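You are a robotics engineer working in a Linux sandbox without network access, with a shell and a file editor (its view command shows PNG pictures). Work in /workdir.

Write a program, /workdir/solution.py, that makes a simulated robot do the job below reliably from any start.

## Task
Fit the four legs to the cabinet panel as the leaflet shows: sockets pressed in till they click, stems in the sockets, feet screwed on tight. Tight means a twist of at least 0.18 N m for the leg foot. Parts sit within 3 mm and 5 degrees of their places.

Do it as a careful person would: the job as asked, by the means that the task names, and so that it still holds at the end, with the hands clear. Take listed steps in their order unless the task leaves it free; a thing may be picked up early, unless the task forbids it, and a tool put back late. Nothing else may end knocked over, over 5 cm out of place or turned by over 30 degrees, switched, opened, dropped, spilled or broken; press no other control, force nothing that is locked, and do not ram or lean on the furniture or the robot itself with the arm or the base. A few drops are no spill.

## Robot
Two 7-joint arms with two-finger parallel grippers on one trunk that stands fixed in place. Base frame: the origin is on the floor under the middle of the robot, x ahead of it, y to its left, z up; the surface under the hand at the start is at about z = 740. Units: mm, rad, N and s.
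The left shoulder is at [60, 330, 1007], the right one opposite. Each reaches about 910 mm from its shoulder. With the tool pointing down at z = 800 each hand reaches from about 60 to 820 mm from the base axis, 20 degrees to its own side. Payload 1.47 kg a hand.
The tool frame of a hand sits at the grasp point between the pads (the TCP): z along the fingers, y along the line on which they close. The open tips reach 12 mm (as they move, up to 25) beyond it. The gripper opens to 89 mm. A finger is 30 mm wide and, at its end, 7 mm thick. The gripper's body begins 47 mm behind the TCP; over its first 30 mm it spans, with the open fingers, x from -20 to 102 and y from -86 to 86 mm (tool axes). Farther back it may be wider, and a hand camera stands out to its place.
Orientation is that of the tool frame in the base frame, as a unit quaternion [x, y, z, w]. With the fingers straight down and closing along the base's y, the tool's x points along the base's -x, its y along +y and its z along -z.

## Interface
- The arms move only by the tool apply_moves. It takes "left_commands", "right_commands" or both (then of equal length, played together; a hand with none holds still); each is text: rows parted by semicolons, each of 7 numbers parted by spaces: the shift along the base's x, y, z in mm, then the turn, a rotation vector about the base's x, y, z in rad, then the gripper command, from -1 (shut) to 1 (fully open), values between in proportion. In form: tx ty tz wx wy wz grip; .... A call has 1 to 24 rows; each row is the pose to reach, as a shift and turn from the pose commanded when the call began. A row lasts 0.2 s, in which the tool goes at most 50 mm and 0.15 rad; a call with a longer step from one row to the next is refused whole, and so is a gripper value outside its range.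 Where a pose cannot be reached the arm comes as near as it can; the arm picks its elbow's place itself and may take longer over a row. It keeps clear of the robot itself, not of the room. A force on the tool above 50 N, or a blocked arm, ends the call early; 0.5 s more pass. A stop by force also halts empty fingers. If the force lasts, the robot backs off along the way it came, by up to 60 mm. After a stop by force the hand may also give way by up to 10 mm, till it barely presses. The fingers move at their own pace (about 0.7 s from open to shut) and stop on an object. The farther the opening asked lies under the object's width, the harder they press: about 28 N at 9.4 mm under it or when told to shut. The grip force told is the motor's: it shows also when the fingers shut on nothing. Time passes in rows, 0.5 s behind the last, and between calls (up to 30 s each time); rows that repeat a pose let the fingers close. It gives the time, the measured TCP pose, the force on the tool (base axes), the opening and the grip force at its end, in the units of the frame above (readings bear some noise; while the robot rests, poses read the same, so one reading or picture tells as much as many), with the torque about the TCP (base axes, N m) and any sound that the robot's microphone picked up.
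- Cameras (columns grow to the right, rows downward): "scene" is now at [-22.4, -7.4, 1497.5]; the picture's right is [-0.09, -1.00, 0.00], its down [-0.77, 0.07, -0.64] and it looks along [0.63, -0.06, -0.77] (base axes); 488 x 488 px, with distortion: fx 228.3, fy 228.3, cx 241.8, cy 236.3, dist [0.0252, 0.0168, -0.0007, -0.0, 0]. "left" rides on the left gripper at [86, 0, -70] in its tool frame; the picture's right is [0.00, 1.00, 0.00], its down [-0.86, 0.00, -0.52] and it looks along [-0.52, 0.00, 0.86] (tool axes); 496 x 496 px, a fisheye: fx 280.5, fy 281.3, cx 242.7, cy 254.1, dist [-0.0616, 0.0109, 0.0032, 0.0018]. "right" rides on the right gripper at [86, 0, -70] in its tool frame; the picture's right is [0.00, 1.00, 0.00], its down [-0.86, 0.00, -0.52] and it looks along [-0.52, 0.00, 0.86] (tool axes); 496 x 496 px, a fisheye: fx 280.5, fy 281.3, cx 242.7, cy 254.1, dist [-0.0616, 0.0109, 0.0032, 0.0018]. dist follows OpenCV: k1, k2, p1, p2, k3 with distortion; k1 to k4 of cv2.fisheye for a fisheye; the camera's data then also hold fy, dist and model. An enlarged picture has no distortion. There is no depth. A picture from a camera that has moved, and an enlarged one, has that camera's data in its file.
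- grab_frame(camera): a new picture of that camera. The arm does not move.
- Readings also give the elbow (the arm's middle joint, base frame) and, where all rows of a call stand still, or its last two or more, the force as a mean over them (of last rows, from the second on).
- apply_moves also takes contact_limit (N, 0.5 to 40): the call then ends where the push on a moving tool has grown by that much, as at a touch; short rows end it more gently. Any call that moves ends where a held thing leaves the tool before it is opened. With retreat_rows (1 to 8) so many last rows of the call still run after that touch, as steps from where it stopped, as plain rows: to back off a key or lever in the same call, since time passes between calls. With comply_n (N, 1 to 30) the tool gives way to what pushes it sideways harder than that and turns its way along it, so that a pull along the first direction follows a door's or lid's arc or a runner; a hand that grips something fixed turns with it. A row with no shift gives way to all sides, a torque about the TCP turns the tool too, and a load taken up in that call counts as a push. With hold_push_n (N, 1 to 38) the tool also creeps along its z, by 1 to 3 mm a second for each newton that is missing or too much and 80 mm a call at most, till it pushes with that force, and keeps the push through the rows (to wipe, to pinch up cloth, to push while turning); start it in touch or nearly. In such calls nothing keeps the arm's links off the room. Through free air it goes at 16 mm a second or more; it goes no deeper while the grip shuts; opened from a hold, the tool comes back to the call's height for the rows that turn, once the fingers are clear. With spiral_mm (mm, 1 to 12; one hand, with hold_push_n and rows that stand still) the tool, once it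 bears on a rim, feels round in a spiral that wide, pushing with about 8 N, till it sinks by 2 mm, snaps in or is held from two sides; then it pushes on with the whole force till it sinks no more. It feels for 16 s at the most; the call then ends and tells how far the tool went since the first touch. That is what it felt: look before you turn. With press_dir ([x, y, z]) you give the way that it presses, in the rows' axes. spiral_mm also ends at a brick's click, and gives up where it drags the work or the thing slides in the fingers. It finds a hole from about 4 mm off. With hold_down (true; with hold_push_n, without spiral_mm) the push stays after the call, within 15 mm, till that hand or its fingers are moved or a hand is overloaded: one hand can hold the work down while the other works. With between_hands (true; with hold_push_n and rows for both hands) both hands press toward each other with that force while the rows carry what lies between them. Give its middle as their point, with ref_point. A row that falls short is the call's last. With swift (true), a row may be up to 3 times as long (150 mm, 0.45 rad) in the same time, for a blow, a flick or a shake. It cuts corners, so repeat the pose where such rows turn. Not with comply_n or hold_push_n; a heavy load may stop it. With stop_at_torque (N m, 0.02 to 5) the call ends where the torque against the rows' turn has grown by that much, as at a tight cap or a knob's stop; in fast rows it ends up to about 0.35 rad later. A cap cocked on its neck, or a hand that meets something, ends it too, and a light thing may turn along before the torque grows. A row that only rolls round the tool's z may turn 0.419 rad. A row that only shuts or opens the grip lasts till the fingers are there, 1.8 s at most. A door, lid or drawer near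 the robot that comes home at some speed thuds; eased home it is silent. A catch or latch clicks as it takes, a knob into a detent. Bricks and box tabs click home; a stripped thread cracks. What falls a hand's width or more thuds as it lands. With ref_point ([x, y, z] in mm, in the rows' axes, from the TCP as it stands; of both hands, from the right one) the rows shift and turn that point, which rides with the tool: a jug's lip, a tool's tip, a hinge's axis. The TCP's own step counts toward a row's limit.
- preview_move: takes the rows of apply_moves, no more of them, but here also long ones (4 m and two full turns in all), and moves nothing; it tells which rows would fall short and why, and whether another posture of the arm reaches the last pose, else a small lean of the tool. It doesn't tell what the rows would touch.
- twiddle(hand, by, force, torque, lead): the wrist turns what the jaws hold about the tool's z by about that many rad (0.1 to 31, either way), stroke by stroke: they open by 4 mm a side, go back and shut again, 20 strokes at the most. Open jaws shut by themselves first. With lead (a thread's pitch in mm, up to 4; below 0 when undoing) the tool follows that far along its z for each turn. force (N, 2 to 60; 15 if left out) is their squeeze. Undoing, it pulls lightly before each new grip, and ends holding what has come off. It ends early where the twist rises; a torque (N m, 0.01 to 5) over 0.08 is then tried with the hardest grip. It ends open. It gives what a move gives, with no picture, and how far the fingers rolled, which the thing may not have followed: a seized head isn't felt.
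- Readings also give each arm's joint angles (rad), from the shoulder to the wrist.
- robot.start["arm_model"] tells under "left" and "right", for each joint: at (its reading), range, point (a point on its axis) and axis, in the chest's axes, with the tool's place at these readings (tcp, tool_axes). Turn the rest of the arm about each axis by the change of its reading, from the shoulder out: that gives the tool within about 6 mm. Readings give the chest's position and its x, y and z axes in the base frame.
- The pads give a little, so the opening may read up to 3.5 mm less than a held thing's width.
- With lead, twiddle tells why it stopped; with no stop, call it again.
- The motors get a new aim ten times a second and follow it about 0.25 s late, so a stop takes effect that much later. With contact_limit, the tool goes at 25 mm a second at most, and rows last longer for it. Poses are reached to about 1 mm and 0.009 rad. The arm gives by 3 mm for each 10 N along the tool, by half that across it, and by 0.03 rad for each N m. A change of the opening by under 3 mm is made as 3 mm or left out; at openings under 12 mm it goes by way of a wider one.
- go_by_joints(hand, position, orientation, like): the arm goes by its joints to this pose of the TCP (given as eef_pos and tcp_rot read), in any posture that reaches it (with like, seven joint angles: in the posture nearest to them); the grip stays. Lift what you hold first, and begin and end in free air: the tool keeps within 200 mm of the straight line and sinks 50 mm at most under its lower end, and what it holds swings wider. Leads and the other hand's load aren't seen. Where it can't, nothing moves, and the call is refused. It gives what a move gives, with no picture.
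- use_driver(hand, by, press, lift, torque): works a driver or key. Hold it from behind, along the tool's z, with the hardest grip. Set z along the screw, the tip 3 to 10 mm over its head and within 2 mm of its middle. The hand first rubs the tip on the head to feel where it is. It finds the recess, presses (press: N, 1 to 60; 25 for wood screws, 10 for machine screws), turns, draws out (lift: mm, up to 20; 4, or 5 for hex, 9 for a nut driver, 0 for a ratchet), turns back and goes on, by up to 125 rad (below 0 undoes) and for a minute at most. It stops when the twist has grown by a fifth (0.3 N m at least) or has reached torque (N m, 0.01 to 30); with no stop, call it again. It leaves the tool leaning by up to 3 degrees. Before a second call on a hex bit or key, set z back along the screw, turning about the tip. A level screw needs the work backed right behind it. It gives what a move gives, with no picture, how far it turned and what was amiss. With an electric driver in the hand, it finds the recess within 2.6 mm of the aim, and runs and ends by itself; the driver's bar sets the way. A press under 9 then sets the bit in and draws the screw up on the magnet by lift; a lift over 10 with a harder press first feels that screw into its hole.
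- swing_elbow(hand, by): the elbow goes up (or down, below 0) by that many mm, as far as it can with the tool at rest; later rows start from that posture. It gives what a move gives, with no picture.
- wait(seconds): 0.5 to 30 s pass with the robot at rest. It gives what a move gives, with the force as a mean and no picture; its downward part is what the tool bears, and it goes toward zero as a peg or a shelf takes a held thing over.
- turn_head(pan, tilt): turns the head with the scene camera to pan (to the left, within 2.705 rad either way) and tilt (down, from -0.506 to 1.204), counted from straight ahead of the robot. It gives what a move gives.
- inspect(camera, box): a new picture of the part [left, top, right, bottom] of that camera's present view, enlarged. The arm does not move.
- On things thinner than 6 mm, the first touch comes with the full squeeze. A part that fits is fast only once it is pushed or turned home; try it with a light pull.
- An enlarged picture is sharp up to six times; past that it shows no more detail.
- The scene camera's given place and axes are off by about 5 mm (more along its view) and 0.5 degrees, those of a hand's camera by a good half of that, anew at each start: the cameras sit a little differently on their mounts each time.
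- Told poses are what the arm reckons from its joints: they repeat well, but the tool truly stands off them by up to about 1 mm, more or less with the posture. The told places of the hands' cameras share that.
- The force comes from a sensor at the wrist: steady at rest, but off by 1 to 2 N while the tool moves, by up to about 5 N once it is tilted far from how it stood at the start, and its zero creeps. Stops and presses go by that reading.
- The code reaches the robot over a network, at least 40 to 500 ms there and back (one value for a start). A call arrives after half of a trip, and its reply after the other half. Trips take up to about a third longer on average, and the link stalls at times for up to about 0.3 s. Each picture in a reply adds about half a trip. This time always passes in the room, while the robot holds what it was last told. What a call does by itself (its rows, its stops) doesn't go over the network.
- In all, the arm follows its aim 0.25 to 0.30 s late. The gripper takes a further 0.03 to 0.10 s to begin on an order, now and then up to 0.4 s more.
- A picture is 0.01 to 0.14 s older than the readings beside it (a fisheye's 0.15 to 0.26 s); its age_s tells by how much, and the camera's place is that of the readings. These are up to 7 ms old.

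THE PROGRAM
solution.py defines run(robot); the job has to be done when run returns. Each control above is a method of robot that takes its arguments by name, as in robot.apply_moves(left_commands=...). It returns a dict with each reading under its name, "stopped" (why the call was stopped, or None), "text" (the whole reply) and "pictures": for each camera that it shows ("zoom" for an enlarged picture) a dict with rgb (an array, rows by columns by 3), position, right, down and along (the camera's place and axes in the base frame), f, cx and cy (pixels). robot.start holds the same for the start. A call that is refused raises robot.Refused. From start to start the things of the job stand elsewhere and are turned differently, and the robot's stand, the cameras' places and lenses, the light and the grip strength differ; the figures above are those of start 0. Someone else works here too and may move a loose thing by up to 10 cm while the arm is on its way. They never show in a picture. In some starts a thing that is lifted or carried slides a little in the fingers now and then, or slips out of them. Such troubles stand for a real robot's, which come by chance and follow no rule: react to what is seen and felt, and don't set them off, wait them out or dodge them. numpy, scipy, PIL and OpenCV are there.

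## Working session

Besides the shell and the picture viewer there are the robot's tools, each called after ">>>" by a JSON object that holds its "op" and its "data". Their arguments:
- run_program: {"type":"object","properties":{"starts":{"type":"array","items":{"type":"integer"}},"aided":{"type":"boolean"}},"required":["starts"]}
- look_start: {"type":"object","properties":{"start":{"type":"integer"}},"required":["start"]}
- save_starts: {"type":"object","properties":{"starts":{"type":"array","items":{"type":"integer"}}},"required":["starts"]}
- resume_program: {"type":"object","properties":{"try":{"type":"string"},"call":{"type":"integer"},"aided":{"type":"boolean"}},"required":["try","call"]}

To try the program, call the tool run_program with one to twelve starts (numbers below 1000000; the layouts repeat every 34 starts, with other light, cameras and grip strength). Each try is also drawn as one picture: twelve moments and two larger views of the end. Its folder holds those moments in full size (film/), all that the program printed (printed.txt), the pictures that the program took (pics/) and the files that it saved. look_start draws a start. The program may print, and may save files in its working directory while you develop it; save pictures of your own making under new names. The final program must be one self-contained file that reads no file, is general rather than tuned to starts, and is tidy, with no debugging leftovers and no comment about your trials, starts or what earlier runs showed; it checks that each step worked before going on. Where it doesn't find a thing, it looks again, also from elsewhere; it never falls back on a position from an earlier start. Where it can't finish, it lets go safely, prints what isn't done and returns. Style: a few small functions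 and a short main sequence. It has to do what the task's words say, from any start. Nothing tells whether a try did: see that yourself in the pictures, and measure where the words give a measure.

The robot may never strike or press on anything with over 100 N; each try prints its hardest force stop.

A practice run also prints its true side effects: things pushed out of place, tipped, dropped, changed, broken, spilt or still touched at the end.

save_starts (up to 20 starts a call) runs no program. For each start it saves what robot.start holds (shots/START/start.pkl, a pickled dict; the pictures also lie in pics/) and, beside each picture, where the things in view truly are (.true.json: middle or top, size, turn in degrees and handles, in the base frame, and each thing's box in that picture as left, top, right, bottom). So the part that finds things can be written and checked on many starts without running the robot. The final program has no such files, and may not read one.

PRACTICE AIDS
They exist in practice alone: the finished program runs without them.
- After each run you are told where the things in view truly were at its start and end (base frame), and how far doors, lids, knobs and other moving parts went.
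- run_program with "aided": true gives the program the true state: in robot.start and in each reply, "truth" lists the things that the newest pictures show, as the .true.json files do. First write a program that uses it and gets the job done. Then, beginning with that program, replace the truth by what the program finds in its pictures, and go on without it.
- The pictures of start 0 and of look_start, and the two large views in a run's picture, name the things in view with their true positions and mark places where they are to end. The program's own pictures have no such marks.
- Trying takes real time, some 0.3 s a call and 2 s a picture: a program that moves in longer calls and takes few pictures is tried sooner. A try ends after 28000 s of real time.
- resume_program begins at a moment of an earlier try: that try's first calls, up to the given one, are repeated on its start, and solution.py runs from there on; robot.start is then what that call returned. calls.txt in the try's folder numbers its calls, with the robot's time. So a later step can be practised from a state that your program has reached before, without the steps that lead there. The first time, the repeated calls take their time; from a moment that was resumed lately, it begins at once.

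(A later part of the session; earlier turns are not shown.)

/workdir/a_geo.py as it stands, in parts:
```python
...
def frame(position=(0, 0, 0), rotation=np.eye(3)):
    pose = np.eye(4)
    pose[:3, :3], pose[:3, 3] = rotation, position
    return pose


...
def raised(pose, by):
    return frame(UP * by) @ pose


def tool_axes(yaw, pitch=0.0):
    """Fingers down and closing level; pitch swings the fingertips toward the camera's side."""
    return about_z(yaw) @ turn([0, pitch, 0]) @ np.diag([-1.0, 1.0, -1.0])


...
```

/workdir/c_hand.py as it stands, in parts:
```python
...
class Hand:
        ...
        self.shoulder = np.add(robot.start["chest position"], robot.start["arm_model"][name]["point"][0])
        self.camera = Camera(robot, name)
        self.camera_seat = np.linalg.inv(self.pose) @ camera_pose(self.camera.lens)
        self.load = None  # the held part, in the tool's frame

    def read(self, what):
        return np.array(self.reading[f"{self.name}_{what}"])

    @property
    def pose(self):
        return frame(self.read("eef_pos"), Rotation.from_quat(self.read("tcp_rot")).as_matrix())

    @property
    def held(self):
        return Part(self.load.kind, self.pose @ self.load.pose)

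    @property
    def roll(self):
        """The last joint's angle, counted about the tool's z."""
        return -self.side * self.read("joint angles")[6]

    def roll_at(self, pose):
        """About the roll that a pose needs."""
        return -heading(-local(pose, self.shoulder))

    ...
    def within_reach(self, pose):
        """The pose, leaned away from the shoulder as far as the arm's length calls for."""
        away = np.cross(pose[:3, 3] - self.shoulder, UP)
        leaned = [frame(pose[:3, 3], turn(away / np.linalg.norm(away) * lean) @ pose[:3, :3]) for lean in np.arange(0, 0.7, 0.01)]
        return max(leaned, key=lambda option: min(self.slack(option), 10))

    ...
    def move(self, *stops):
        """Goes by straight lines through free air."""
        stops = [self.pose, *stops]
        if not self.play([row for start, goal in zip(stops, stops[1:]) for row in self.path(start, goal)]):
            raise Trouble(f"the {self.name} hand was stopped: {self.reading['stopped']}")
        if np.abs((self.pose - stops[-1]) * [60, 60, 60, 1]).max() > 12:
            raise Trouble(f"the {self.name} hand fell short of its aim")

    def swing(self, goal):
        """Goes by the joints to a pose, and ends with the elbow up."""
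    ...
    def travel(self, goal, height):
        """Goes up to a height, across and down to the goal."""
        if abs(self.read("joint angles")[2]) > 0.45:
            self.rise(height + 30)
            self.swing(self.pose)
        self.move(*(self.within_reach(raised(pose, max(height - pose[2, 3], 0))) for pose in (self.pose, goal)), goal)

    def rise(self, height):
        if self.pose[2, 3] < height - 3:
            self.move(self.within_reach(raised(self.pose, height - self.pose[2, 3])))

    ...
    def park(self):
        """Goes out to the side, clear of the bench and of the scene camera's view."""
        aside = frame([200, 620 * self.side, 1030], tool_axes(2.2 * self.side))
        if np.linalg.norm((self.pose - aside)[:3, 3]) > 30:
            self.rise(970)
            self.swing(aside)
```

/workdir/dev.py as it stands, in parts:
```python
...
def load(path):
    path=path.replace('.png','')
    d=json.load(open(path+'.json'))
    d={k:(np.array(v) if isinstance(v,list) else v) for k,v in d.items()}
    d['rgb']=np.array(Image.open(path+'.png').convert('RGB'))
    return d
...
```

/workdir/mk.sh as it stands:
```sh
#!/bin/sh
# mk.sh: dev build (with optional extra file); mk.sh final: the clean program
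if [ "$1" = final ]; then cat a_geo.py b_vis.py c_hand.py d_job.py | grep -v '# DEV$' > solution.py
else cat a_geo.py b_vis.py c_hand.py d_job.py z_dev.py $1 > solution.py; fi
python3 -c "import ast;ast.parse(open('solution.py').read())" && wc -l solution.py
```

View /workdir/runs/018_start0/film.png

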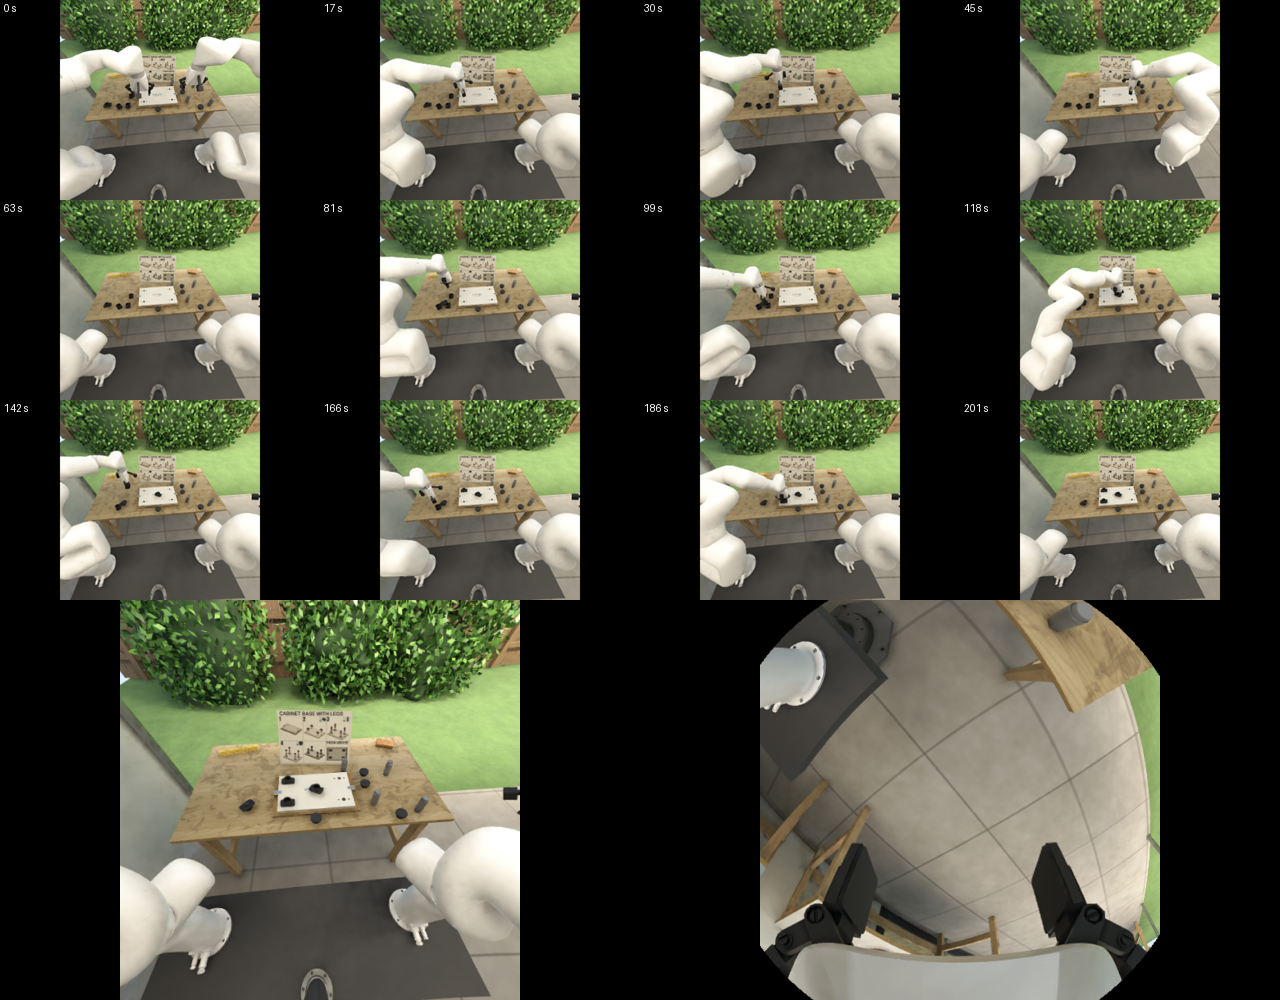

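```bash
cd /workdir && cat runs/018_start0/joints.txt | cut -c1-150 | head -70; ls runs/018_start0/pics | tr '\n' ' '; cat mont.py
```

```text
1 l [ 200.  621. 1030.] [-1.07 -0.54 -0.04  2.35 -0.02  1.32 -2.04] [8.2, 239.0, 1286.1]
2 r [ 200. -620. 1030.] [-1.07 -0.53 -0.04  2.35 -0.02  1.33 -2.04] [8.1, -240.0, 1286.1]
4 l [566.  92. 949.] [-0.23  0.41  0.79  1.69 -0.32  1.17 -1.93] [214.9, 327.1, 1260.7]
7 l [566.  92. 950.] [ 0.36  0.31  0.09  1.7  -0.03  1.13 -2.12] [188.0, 277.1, 1271.0]
8 l [565.  93. 880.] [ 0.49  0.38 -0.06  1.8   0.03  0.97 -0.76] [201.1, 257.9, 1259.1]
11 l [566.  92. 950.] [ 0.68  0.32 -0.28  1.7   0.09  1.14  0.59] [178.0, 252.8, 1268.9]
14 l [566.  92. 950.] [ 0.81  0.34 -0.43  1.69  0.16  1.15  1.95] [174.0, 242.1, 1266.9]
17 l [566.  93. 970.] [ 0.81  0.32 -0.43  1.65  0.15  1.2   1.96] [172.1, 245.0, 1269.9]
18 l [ 200.  620. 1030.] [-1.07 -0.54 -0.04  2.36 -0.02  1.32 -2.04] [7.9, 238.8, 1285.9]
19 r [ 565. -187.  949.] [-0.36  0.25  0.69  1.85 -0.18  1.1  -2.02] [175.9, -338.0, 1281.1]
22 r [ 565. -187.  949.] [ 0.25  0.2   0.03  1.85  0.    1.09 -2.14] [165.0, -301.9, 1283.9]
23 r [ 565. -188.  880.] [ 0.35  0.28 -0.09  1.95  0.03  0.92 -0.76] [183.9, -289.1, 1273.9]
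26 r [ 565. -187.  950.] [ 0.47  0.2  -0.21  1.85  0.05  1.09  0.62] [160.9, -290.9, 1284.1]
29 r [ 565. -187.  950.] [ 0.56  0.21 -0.31  1.84  0.07  1.1   2.01] [161.1, -285.1, 1282.9]
32 r [ 565. -187.  970.] [ 0.56  0.19 -0.31  1.8   0.07  1.16  2.01] [157.1, -287.8, 1284.8]
33 r [ 200. -619. 1030.] [-1.07 -0.54 -0.04  2.36 -0.02  1.33 -2.04] [6.9, -239.0, 1284.9]
37 l [540. 443. 881.] [-0.86  0.23  0.66  2.08 -0.18  0.9   0.13] [154.0, 390.0, 1283.1]
40 l [541. 443. 781.] [-0.8   0.45  0.58  2.13 -0.38  0.68  0.28] [197.0, 430.0, 1252.0]
41 l [542. 442. 782.] [-0.8   0.44  0.58  2.13 -0.39  0.66  0.28] [196.1, 427.9, 1253.1]
42 l [542. 442. 782.] [-0.8   0.44  0.58  2.13 -0.39  0.66  0.28] [196.1, 427.9, 1253.1]
43 l [542. 443. 927.] [-0.88  0.15  0.68  2.02 -0.12  1.    0.09] [139.2, 373.9, 1289.9]
44 l [542. 442. 926.] [-0.22  0.12 -0.01  2.02  0.    1.    0.  ] [145.0, 350.0, 1292.1]
46 l [633. 225. 909.] [ 0.06  0.43  0.15  1.65 -0.08  1.07  0.32] [227.9, 311.8, 1251.9]
47 l [633. 225. 970.] [ 0.06  0.38  0.15  1.54 -0.07  1.23  0.31] [217.2, 313.0, 1258.9]
48 l [ 200.  620. 1030.] [-1.07 -0.54 -0.04  2.36 -0.02  1.32 -2.05] [7.1, 239.0, 1285.1]
52 l [517. 244. 882.] [-0.6   0.13  0.81  2.19 -0.12  0.86 -1.22] [143.2, 342.0, 1293.0]
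55 l [520. 244. 782.] [-0.51  0.39  0.69  2.24 -0.43  0.64 -1.01] [206.9, 374.1, 1262.0]
56 l [519. 244. 782.] [-0.51  0.39  0.69  2.24 -0.43  0.63 -1.02] [206.9, 374.1, 1262.0]
57 l [519. 244. 782.] [-0.52  0.39  0.7   2.24 -0.42  0.64 -1.03] [206.9, 374.1, 1262.0]
58 l [517. 244. 925.] [-0.65  0.05  0.84  2.13 -0.04  0.99 -1.29] [123.0, 328.8, 1298.1]
59 l [517. 245. 925.] [ 0.08  0.04  0.1   2.13 -0.    0.99 -1.33] [121.9, 319.9, 1298.1]
60 l [690.  91. 862.] [ 0.43  0.83 -0.1   1.14  0.08  1.18  0.33] [291.1, 231.0, 1167.0]
63 l [596. -49. 824.] [ 0.6   0.79  0.03  1.31 -0.02  1.05  0.1 ] [261.9, 191.1, 1176.0]
65 l [596. -49. 812.] [ 0.59  0.81  0.03  1.31 -0.02  1.02  0.1 ] [264.0, 189.9, 1171.9]
66 l [596. -49. 877.] [ 0.59  0.73  0.03  1.25 -0.02  1.16  0.1 ] [254.1, 197.0, 1190.0]
67 l [595. -49. 970.] [ 0.59  0.7   0.04  1.04 -0.02  1.4   0.1 ] [248.9, 200.1, 1197.0]
68 l [ 199.  620. 1030.] [-1.07 -0.54 -0.04  2.36 -0.02  1.32 -2.04] [6.9, 237.0, 1285.0]
72 l [638. 228. 881.] [-0.36  0.57  0.67  1.65 -0.39  1.06 -1.09] [251.9, 368.1, 1231.0]
75 l [639. 227. 780.] [-0.3   0.72  0.58  1.7  -0.49  0.87 -1.04] [285.0, 371.0, 1198.1]
76 l [637. 226. 782.] [-0.31  0.71  0.58  1.72 -0.49  0.85 -1.03] [282.0, 371.0, 1200.9]
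77 l [637. 227. 782.] [-0.31  0.71  0.58  1.72 -0.49  0.85 -1.03] [282.1, 371.2, 1200.1]
78 l [638. 226. 927.] [-0.35  0.51  0.67  1.59 -0.33  1.16 -1.12] [237.9, 361.0, 1243.2]
79 l [638. 226. 927.] [ 0.17  0.42  0.01  1.61 -0.01  1.11 -1.32] [224.1, 302.1, 1254.0]
80 l [690.  90. 862.] [ 0.46  0.83 -0.16  1.14  0.13  1.18  0.3 ] [289.0, 226.0, 1167.0]
83 l [690.  91. 826.] [ 0.46  0.87 -0.16  1.18  0.14  1.1   0.3 ] [293.9, 223.0, 1156.9]
84 l [690.  91. 815.] [ 0.45  0.89 -0.15  1.17  0.14  1.1   0.29] [296.8, 222.9, 1152.0]
85 l [690.  91. 815.] [ 0.46  0.89 -0.16  1.18  0.13  1.09  0.29] [296.0, 222.0, 1153.1]
89 l [689.  91. 799.] [ 0.46  0.88 -0.15  1.23  0.13  1.02  0.3 ] [296.0, 221.0, 1153.2]
90 l [689.  91. 864.] [ 0.46  0.81 -0.15  1.18  0.12  1.15  0.31] [284.9, 227.0, 1173.1]
91 l [507. 338. 881.] [ 0.13  0.04 -0.15  2.26  0.01  0.84 -1.07] [124.1, 330.0, 1298.2]
94 l [508. 338. 781.] [ 0.12  0.26 -0.13  2.33  0.06  0.56 -1.12] [184.9, 322.0, 1277.0]
95 l [508. 338. 781.] [ 0.12  0.26 -0.13  2.33  0.06  0.56 -1.12] [184.9, 322.0, 1277.0]
96 l [508. 338. 781.] [ 0.11  0.26 -0.13  2.33  0.06  0.56 -1.12] [184.0, 323.0, 1277.1]
97 l [540.  90. 861.] [ 0.49  0.34 -0.03  1.92  0.01  0.88  0.46] [189.9, 263.0, 1266.2]
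100 l [540.  91. 824.] [ 0.48  0.4  -0.02  1.95  0.01  0.79  0.46] [203.9, 254.9, 1255.8]
101 l [540.  91. 815.] [ 0.47  0.41 -0.02  1.96  0.02  0.77  0.44] [208.0, 255.1, 1253.9]
102 l [540.  91. 814.] [ 0.48  0.42 -0.02  1.96  0.01  0.77  0.46] [208.0, 253.2, 1253.1]
106 l [539.  91. 799.] [ 0.49  0.44 -0.02  1.98  0.    0.71  0.47] [211.9, 251.0, 1249.9]
107 l [539.  91. 864.] [ 0.49  0.32 -0.02  1.94 -0.    0.87  0.47] [187.0, 263.9, 1268.1]
108 l [539.  91. 970.] [ 0.48  0.21 -0.02  1.78 -0.01  1.14  0.47] [159.2, 279.0, 1283.1]
109 l [ 200.  620. 1030.] [-1.07 -0.54 -0.04  2.35 -0.02  1.32 -2.04] [8.0, 239.1, 1286.0]
000_left.json 000_left.png 000_right.json 000_right.png 000_scene.json 000_scene.png 004_zoom.json 004_zoom.png 008_zoom.json 008_zoom.png 013_zoom.json 013_zoom.png 017_zoom.json 017_zoom.png 020_zoom.json 020_zoom.png 028_zoom.json 028_zoom.png 033_zoom.json 033_zoom.png 037_zoom.json 037_zoom.png 040_zoom.json 040_zoom.png 045_zoom.json 045_zoom.png 046_zoom.json 046_zoom.png 047_zoom.json 047_zoom.png 051_zoom.json 051_zoom.png 064_zoom.json 064_zoom.png 065_zoom.json 065_zoom.png 066_zoom.json 066_zoom.png 070_zoom.json 070_zoom.png 080_zoom.json 080_zoom.png 089_zoom.json 089_zoom.png 090_zoom.json 090_zoom.png 091_zoom.json 091_zoom.png 095_zoom.json 095_zoom.png 104_zoom.json 104_zoom.png 118_zoom.json 118_zoom.png 125_zoom.json 125_zoom.png 138_zoom.json 138_zoom.png 139_zoom.json 139_zoom.png 140_zoom.json 140_zoom.png 141_scene.json 141_scene.png import sys
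from PIL import Image
# usage: mont.py out cols scale files...
out=sys.argv[1]; cols=int(sys.argv[2]); sc=float(sys.argv[3])
ims=[Image.open(f).convert('RGB') for f in sys.argv[4:]]
ims=[i.resize((int(i.width*sc),int(i.height*sc)),Image.LANCZOS) for i in ims]
w=max(i.width for i in ims); h=max(i.height for i in ims)
rows=(len(ims)+cols-1)//cols
M=Image.new('RGB',(w*cols,h*rows))
for k,i in enumerate(ims): M.paste(i,((k%cols)*w,(k//cols)*h))
M.save(out)
```

```bash
cd /workdir/runs/018_start0/pics && python3 ../../../mont.py ../../../tmp/m.png 3 1.0 066_zoom.png 070_zoom.png 080_zoom.png 090_zoom.png 091_zoom.png 118_zoom.png && python3 -c "
from PIL import Image; print(Image.open('066_zoom.png').size)"; cd /workdir; python3 - <<'E'
import pickle,glob
for f in sorted(glob.glob('runs/018_start0/d*.pkl')):
    d=pickle.load(open(f,'rb'))
    print(f,[(t['name'][4:],t['centre'],t['yaw'],t['tilt']) for t in d['truth'] if 'socket' in t['name']])
E
```

```text
(488, 488)
runs/018_start0/d001_survey.pkl [('socket', [519.0, 245.0, 757.0], 4.0, 0), ('socket', [542.0, 443.0, 757.0], 104.0, 0), ('socket', [639.0, 227.0, 757.0], 3.0, 0), ('socket', [516.0, 329.0, 757.0], 35.0, 0)]
runs/018_start0/d002_loose_socket.pkl [('socket', [519.0, 245.0, 757.0], 4.0, 0), ('socket', [542.0, 443.0, 757.0], 104.0, 0), ('socket', [639.0, 227.0, 757.0], 3.0, 0), ('socket', [516.0, 329.0, 757.0], 35.0, 0)]
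runs/018_start0/d003_survey.pkl [('socket', [518.0, 244.0, 757.0], 3.0, 0), ('socket', [551.0, 287.0, 758.0], 128.0, 180), ('socket', [639.0, 227.0, 757.0], 3.0, 0), ('socket', [513.0, 331.0, 757.0], 32.0, 0)]
runs/018_start0/d004_loose_socket.pkl [('socket', [518.0, 244.0, 757.0], 3.0, 0), ('socket', [551.0, 287.0, 758.0], 128.0, 180), ('socket', [639.0, 227.0, 757.0], 3.0, 0), ('socket', [513.0, 331.0, 757.0], 32.0, 0)]
runs/018_start0/d005_held_socket.pkl [('socket', [701.0, 91.0, 839.0], 88.0, 10), ('socket', [548.0, 292.0, 758.0], 136.0, 180), ('socket', [639.0, 227.0, 757.0], 3.0, 0), ('socket', [508.0, 338.0, 757.0], 30.0, 0)]
runs/018_start0/d006_survey.pkl [('socket', [608.0, -56.0, 787.0], 58.0, 0), ('socket', [548.0, 292.0, 758.0], 136.0, 180), ('socket', [639.0, 227.0, 757.0], 3.0, 0), ('socket', [508.0, 338.0, 757.0], 30.0, 0)]
runs/018_start0/d007_loose_socket.pkl [('socket', [608.0, -56.0, 787.0], 58.0, 0), ('socket', [548.0, 292.0, 758.0], 136.0, 180), ('socket', [639.0, 227.0, 757.0], 3.0, 0), ('socket', [508.0, 338.0, 757.0], 30.0, 0)]
runs/018_start0/d008_held_socket.pkl [('socket', [608.0, -56.0, 787.0], 58.0, 0), ('socket', [548.0, 292.0, 758.0], 136.0, 180), ('socket', [690.0, 90.0, 837.0], 90.0, 1), ('socket', [508.0, 338.0, 757.0], 30.0, 0)]
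runs/018_start0/d009_loose_socket.pkl [('socket', [608.0, -56.0, 787.0], 58.0, 0), ('socket', [548.0, 292.0, 758.0], 136.0, 180), ('socket', [690.0, 90.0, 778.0], 90.0, 0), ('socket', [508.0, 338.0, 757.0], 30.0, 0)]
runs/018_start0/d010_held_socket.pkl []
runs/018_start0/d011_survey.pkl []
```

View /workdir/tmp/m.png

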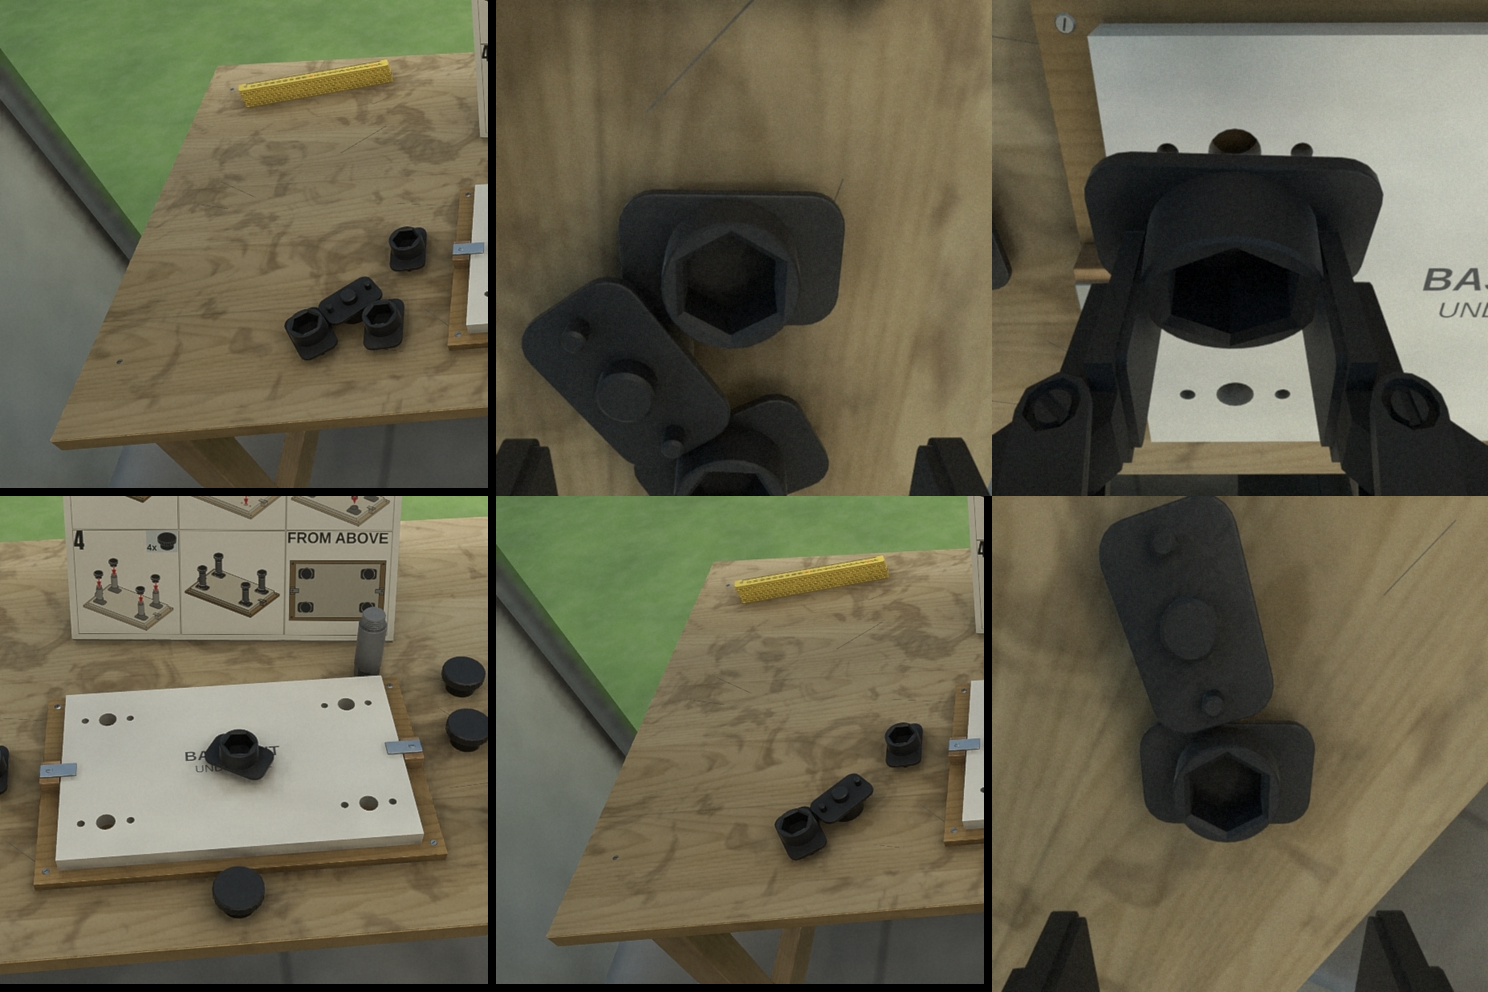

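```bash
cd /workdir && python3 - <<'E'
s=open('c_hand.py').read()
s=s.replace('''        if abs(self.read("joint angles")[2]) > 0.45:
            self.rise(height + 30)
            self.swing(self.pose)
        self.move(*(self.within_reach(raised(pose, max(height - pose[2, 3], 0))) for pose in (self.pose, goal)), goal)
''','''        if self.load is None and (self.parked or abs(self.read("joint angles")[2]) > 0.3):
            self.rise(height + 40)
            self.swing(self.within_reach(raised(goal, max(height + 40 - goal[2, 3], 0))))
            self.move(goal)
        else:
            self.move(*(self.within_reach(raised(pose, max(height - pose[2, 3], 0))) for pose in (self.pose, goal)), goal)
''')
s=s.replace('''        aside = frame([200, 620 * self.side, 1030], tool_axes(2.2 * self.side))
        if np.linalg.norm((self.pose - aside)[:3, 3]) > 30:
            self.rise(970)
            self.swing(aside)''','''        if not self.parked:
            self.rise(970)
            self.swing(frame([200, 620 * self.side, 1030], tool_axes(2.2 * self.side)))''')
s=s.replace('''    def roll_at(self, pose):''','''    @property
    def parked(self):
        return self.pose[0, 3] < 230

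    def roll_at(self, pose):''')
open('c_hand.py','w').write(s)
E
./mk.sh
```

```text
1078 solution.py
```

>>> {"op": "run_program", "data": {"starts": [2,4,7], "aided": true}}

```text
start 2: the program ran to its end; ended at 737 s after 379 calls; force stops 1, the hardest at 110 N; side effects: none; picture: runs/019_start2/film.png
truly, at the start (base frame, mm): leg stem middle [461.0, -117.0, 790.0], turned 106.0 degrees; leg stem middle [540.0, -517.0, 790.0], turned -159.0 degrees; leg stem middle [648.0, -325.0, 790.0], turned -16.0 degrees; leg stem middle [745.0, -307.0, 790.0], turned -67.0 degrees; leg socket middle [466.0, 252.0, 757.0], turned 19.0 degrees; leg foot middle [451.0, -346.0, 755.0], turned -180.0 degrees; leg socket middle [592.0, 457.0, 757.0], turned 164.0 degrees; leg foot middle [525.0, -416.0, 755.0], turned -85.0 degrees; leg socket middle [677.0, 200.0, 757.0], turned 14.0 degrees; leg foot middle [558.0, -342.0, 755.0], turned -88.0 degrees; leg socket middle [691.0, 382.0, 757.0], turned -172.0 degrees; leg foot middle [681.0, -475.0, 755.0], turned 175.0 degrees
truly, at the end (base frame, mm): leg stem middle [690.0, 90.0, 825.0], turned 89.0 degrees; leg stem middle [620.0, -45.0, 820.0], turned -71.0 degrees; leg stem middle [540.0, 90.0, 825.0], turned 29.0 degrees; leg stem middle [690.0, -190.0, 825.0], turned -33.0 degrees; leg socket middle [540.0, 90.0, 778.0], turned 90.0 degrees; leg foot middle [690.0, -190.0, 875.0], turned -28.0 degrees; leg socket middle [690.0, 90.0, 778.0], turned 90.0 degrees; leg foot middle [494.0, -328.0, 755.0], turned -73.0 degrees; leg socket middle [540.0, -190.0, 778.0], turned 90.0 degrees; leg foot middle [613.0, -329.0, 755.0], turned -163.0 degrees; leg socket middle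 [690.0, -190.0, 778.0], turned 90.0 degrees; leg foot middle [620.0, -45.0, 870.0], turned 68.0 degrees
Not done: the place for the foot was not seen. Still to fit: 0 x socket, 0 x stem, 3 x foot

start 4: the program ran to its end; ended at 316 s after 198 calls; force stops 0; side effects: none; picture: runs/019_start4/film.png
truly, at the start (base frame, mm): leg stem middle [450.0, 22.0, 790.0], turned 128.0 degrees; leg stem middle [621.0, -459.0, 790.0], turned 152.0 degrees; leg stem middle [740.0, -246.0, 790.0], turned -12.0 degrees; leg stem middle [612.0, -330.0, 790.0], turned -20.0 degrees; leg socket middle [671.0, 363.0, 757.0], turned 49.0 degrees; leg foot middle [609.0, -255.0, 755.0], turned 92.0 degrees; leg socket middle [461.0, 357.0, 757.0], turned 107.0 degrees; leg foot middle [465.0, -251.0, 755.0], turned -9.0 degrees; leg socket middle [568.0, 372.0, 757.0], turned 41.0 degrees; leg foot middle [810.0, -239.0, 755.0], turned -22.0 degrees; leg socket middle [626.0, 542.0, 757.0], turned 97.0 degrees; leg foot middle [792.0, -401.0, 755.0], turned 135.0 degrees
truly, at the end (base frame, mm): leg stem middle [690.0, 190.0, 825.0], turned 150.0 degrees; leg stem middle [689.0, -90.0, 825.0], turned -150.0 degrees; leg stem middle [540.0, -90.0, 825.0], turned 30.0 degrees; leg stem middle [691.0, -369.0, 757.0], turned -159.0 degrees; leg socket middle [540.0, -90.0, 778.0], turned 90.0 degrees; leg foot middle [609.0, -255.0, 755.0], turned 92.0 degrees; leg socket middle [690.0, 190.0, 778.0], turned 90.0 degrees; leg foot middle [465.0, -251.0, 755.0], turned -9.0 degrees; leg socket middle [690.0, -90.0, 778.0], turned -90.0 degrees; leg foot middle [810.0, -239.0, 755.0], turned -22.0 degrees; leg socket middle [540.0, 190.0, 778.0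], turned 90.0 degrees; leg foot middle [792.0, -401.0, 755.0], turned 135.0 degrees
Not done: no stem can be gripped. Still to fit: 0 x socket, 1 x stem, 4 x foot

start 7: the program ran to its end; ended at 1072 s after 501 calls; force stops 1, the hardest at 122 N; side effects: none; picture: runs/019_start7/film.png
truly, at the start (base frame, mm): leg stem middle [430.0, -146.0, 790.0], turned 78.0 degrees; leg stem middle [490.0, -503.0, 790.0], turned -87.0 degrees; leg stem middle [668.0, -279.0, 790.0], turned 88.0 degrees; leg stem middle [810.0, -295.0, 790.0], turned 141.0 degrees; leg socket middle [654.0, 212.0, 757.0], turned -172.0 degrees; leg foot middle [452.0, -314.0, 755.0], turned -90.0 degrees; leg socket middle [552.0, 436.0, 757.0], turned -17.0 degrees; leg foot middle [673.0, -501.0, 755.0], turned -168.0 degrees; leg socket middle [709.0, 308.0, 757.0], turned -145.0 degrees; leg foot middle [781.0, -392.0, 755.0], turned 101.0 degrees; leg socket middle [535.0, 296.0, 757.0], turned 149.0 degrees; leg foot middle [546.0, -354.0, 755.0], turned -139.0 degrees
truly, at the end (base frame, mm): leg stem middle [599.0, -50.0, 820.0], turned -161.0 degrees; leg stem middle [690.0, -190.0, 825.0], turned -33.0 degrees; leg stem middle [541.0, -190.0, 825.0], turned 147.0 degrees; leg stem middle [540.0, 90.0, 825.0], turned 147.0 degrees; leg socket middle [540.0, -190.0, 778.0], turned -90.0 degrees; leg foot middle [541.0, 90.0, 876.0], turned 73.0 degrees; leg socket middle [540.0, 90.0, 778.0], turned -90.0 degrees; leg foot middle [690.0, -190.0, 875.0], turned -1.0 degrees; leg socket middle [690.0, 90.0, 778.0], turned -90.0 degrees; leg foot middle [599.0, -50.0, 870.0], turned 33.0 degrees; leg socket middle [690.0, -190.0, 778.0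], turned 90.0 degrees; leg foot middle [541.0, -190.0, 876.0], turned 15.0 degrees
Not done: no further foot was found. Still to fit: 0 x socket, 0 x stem, 1 x foot
```

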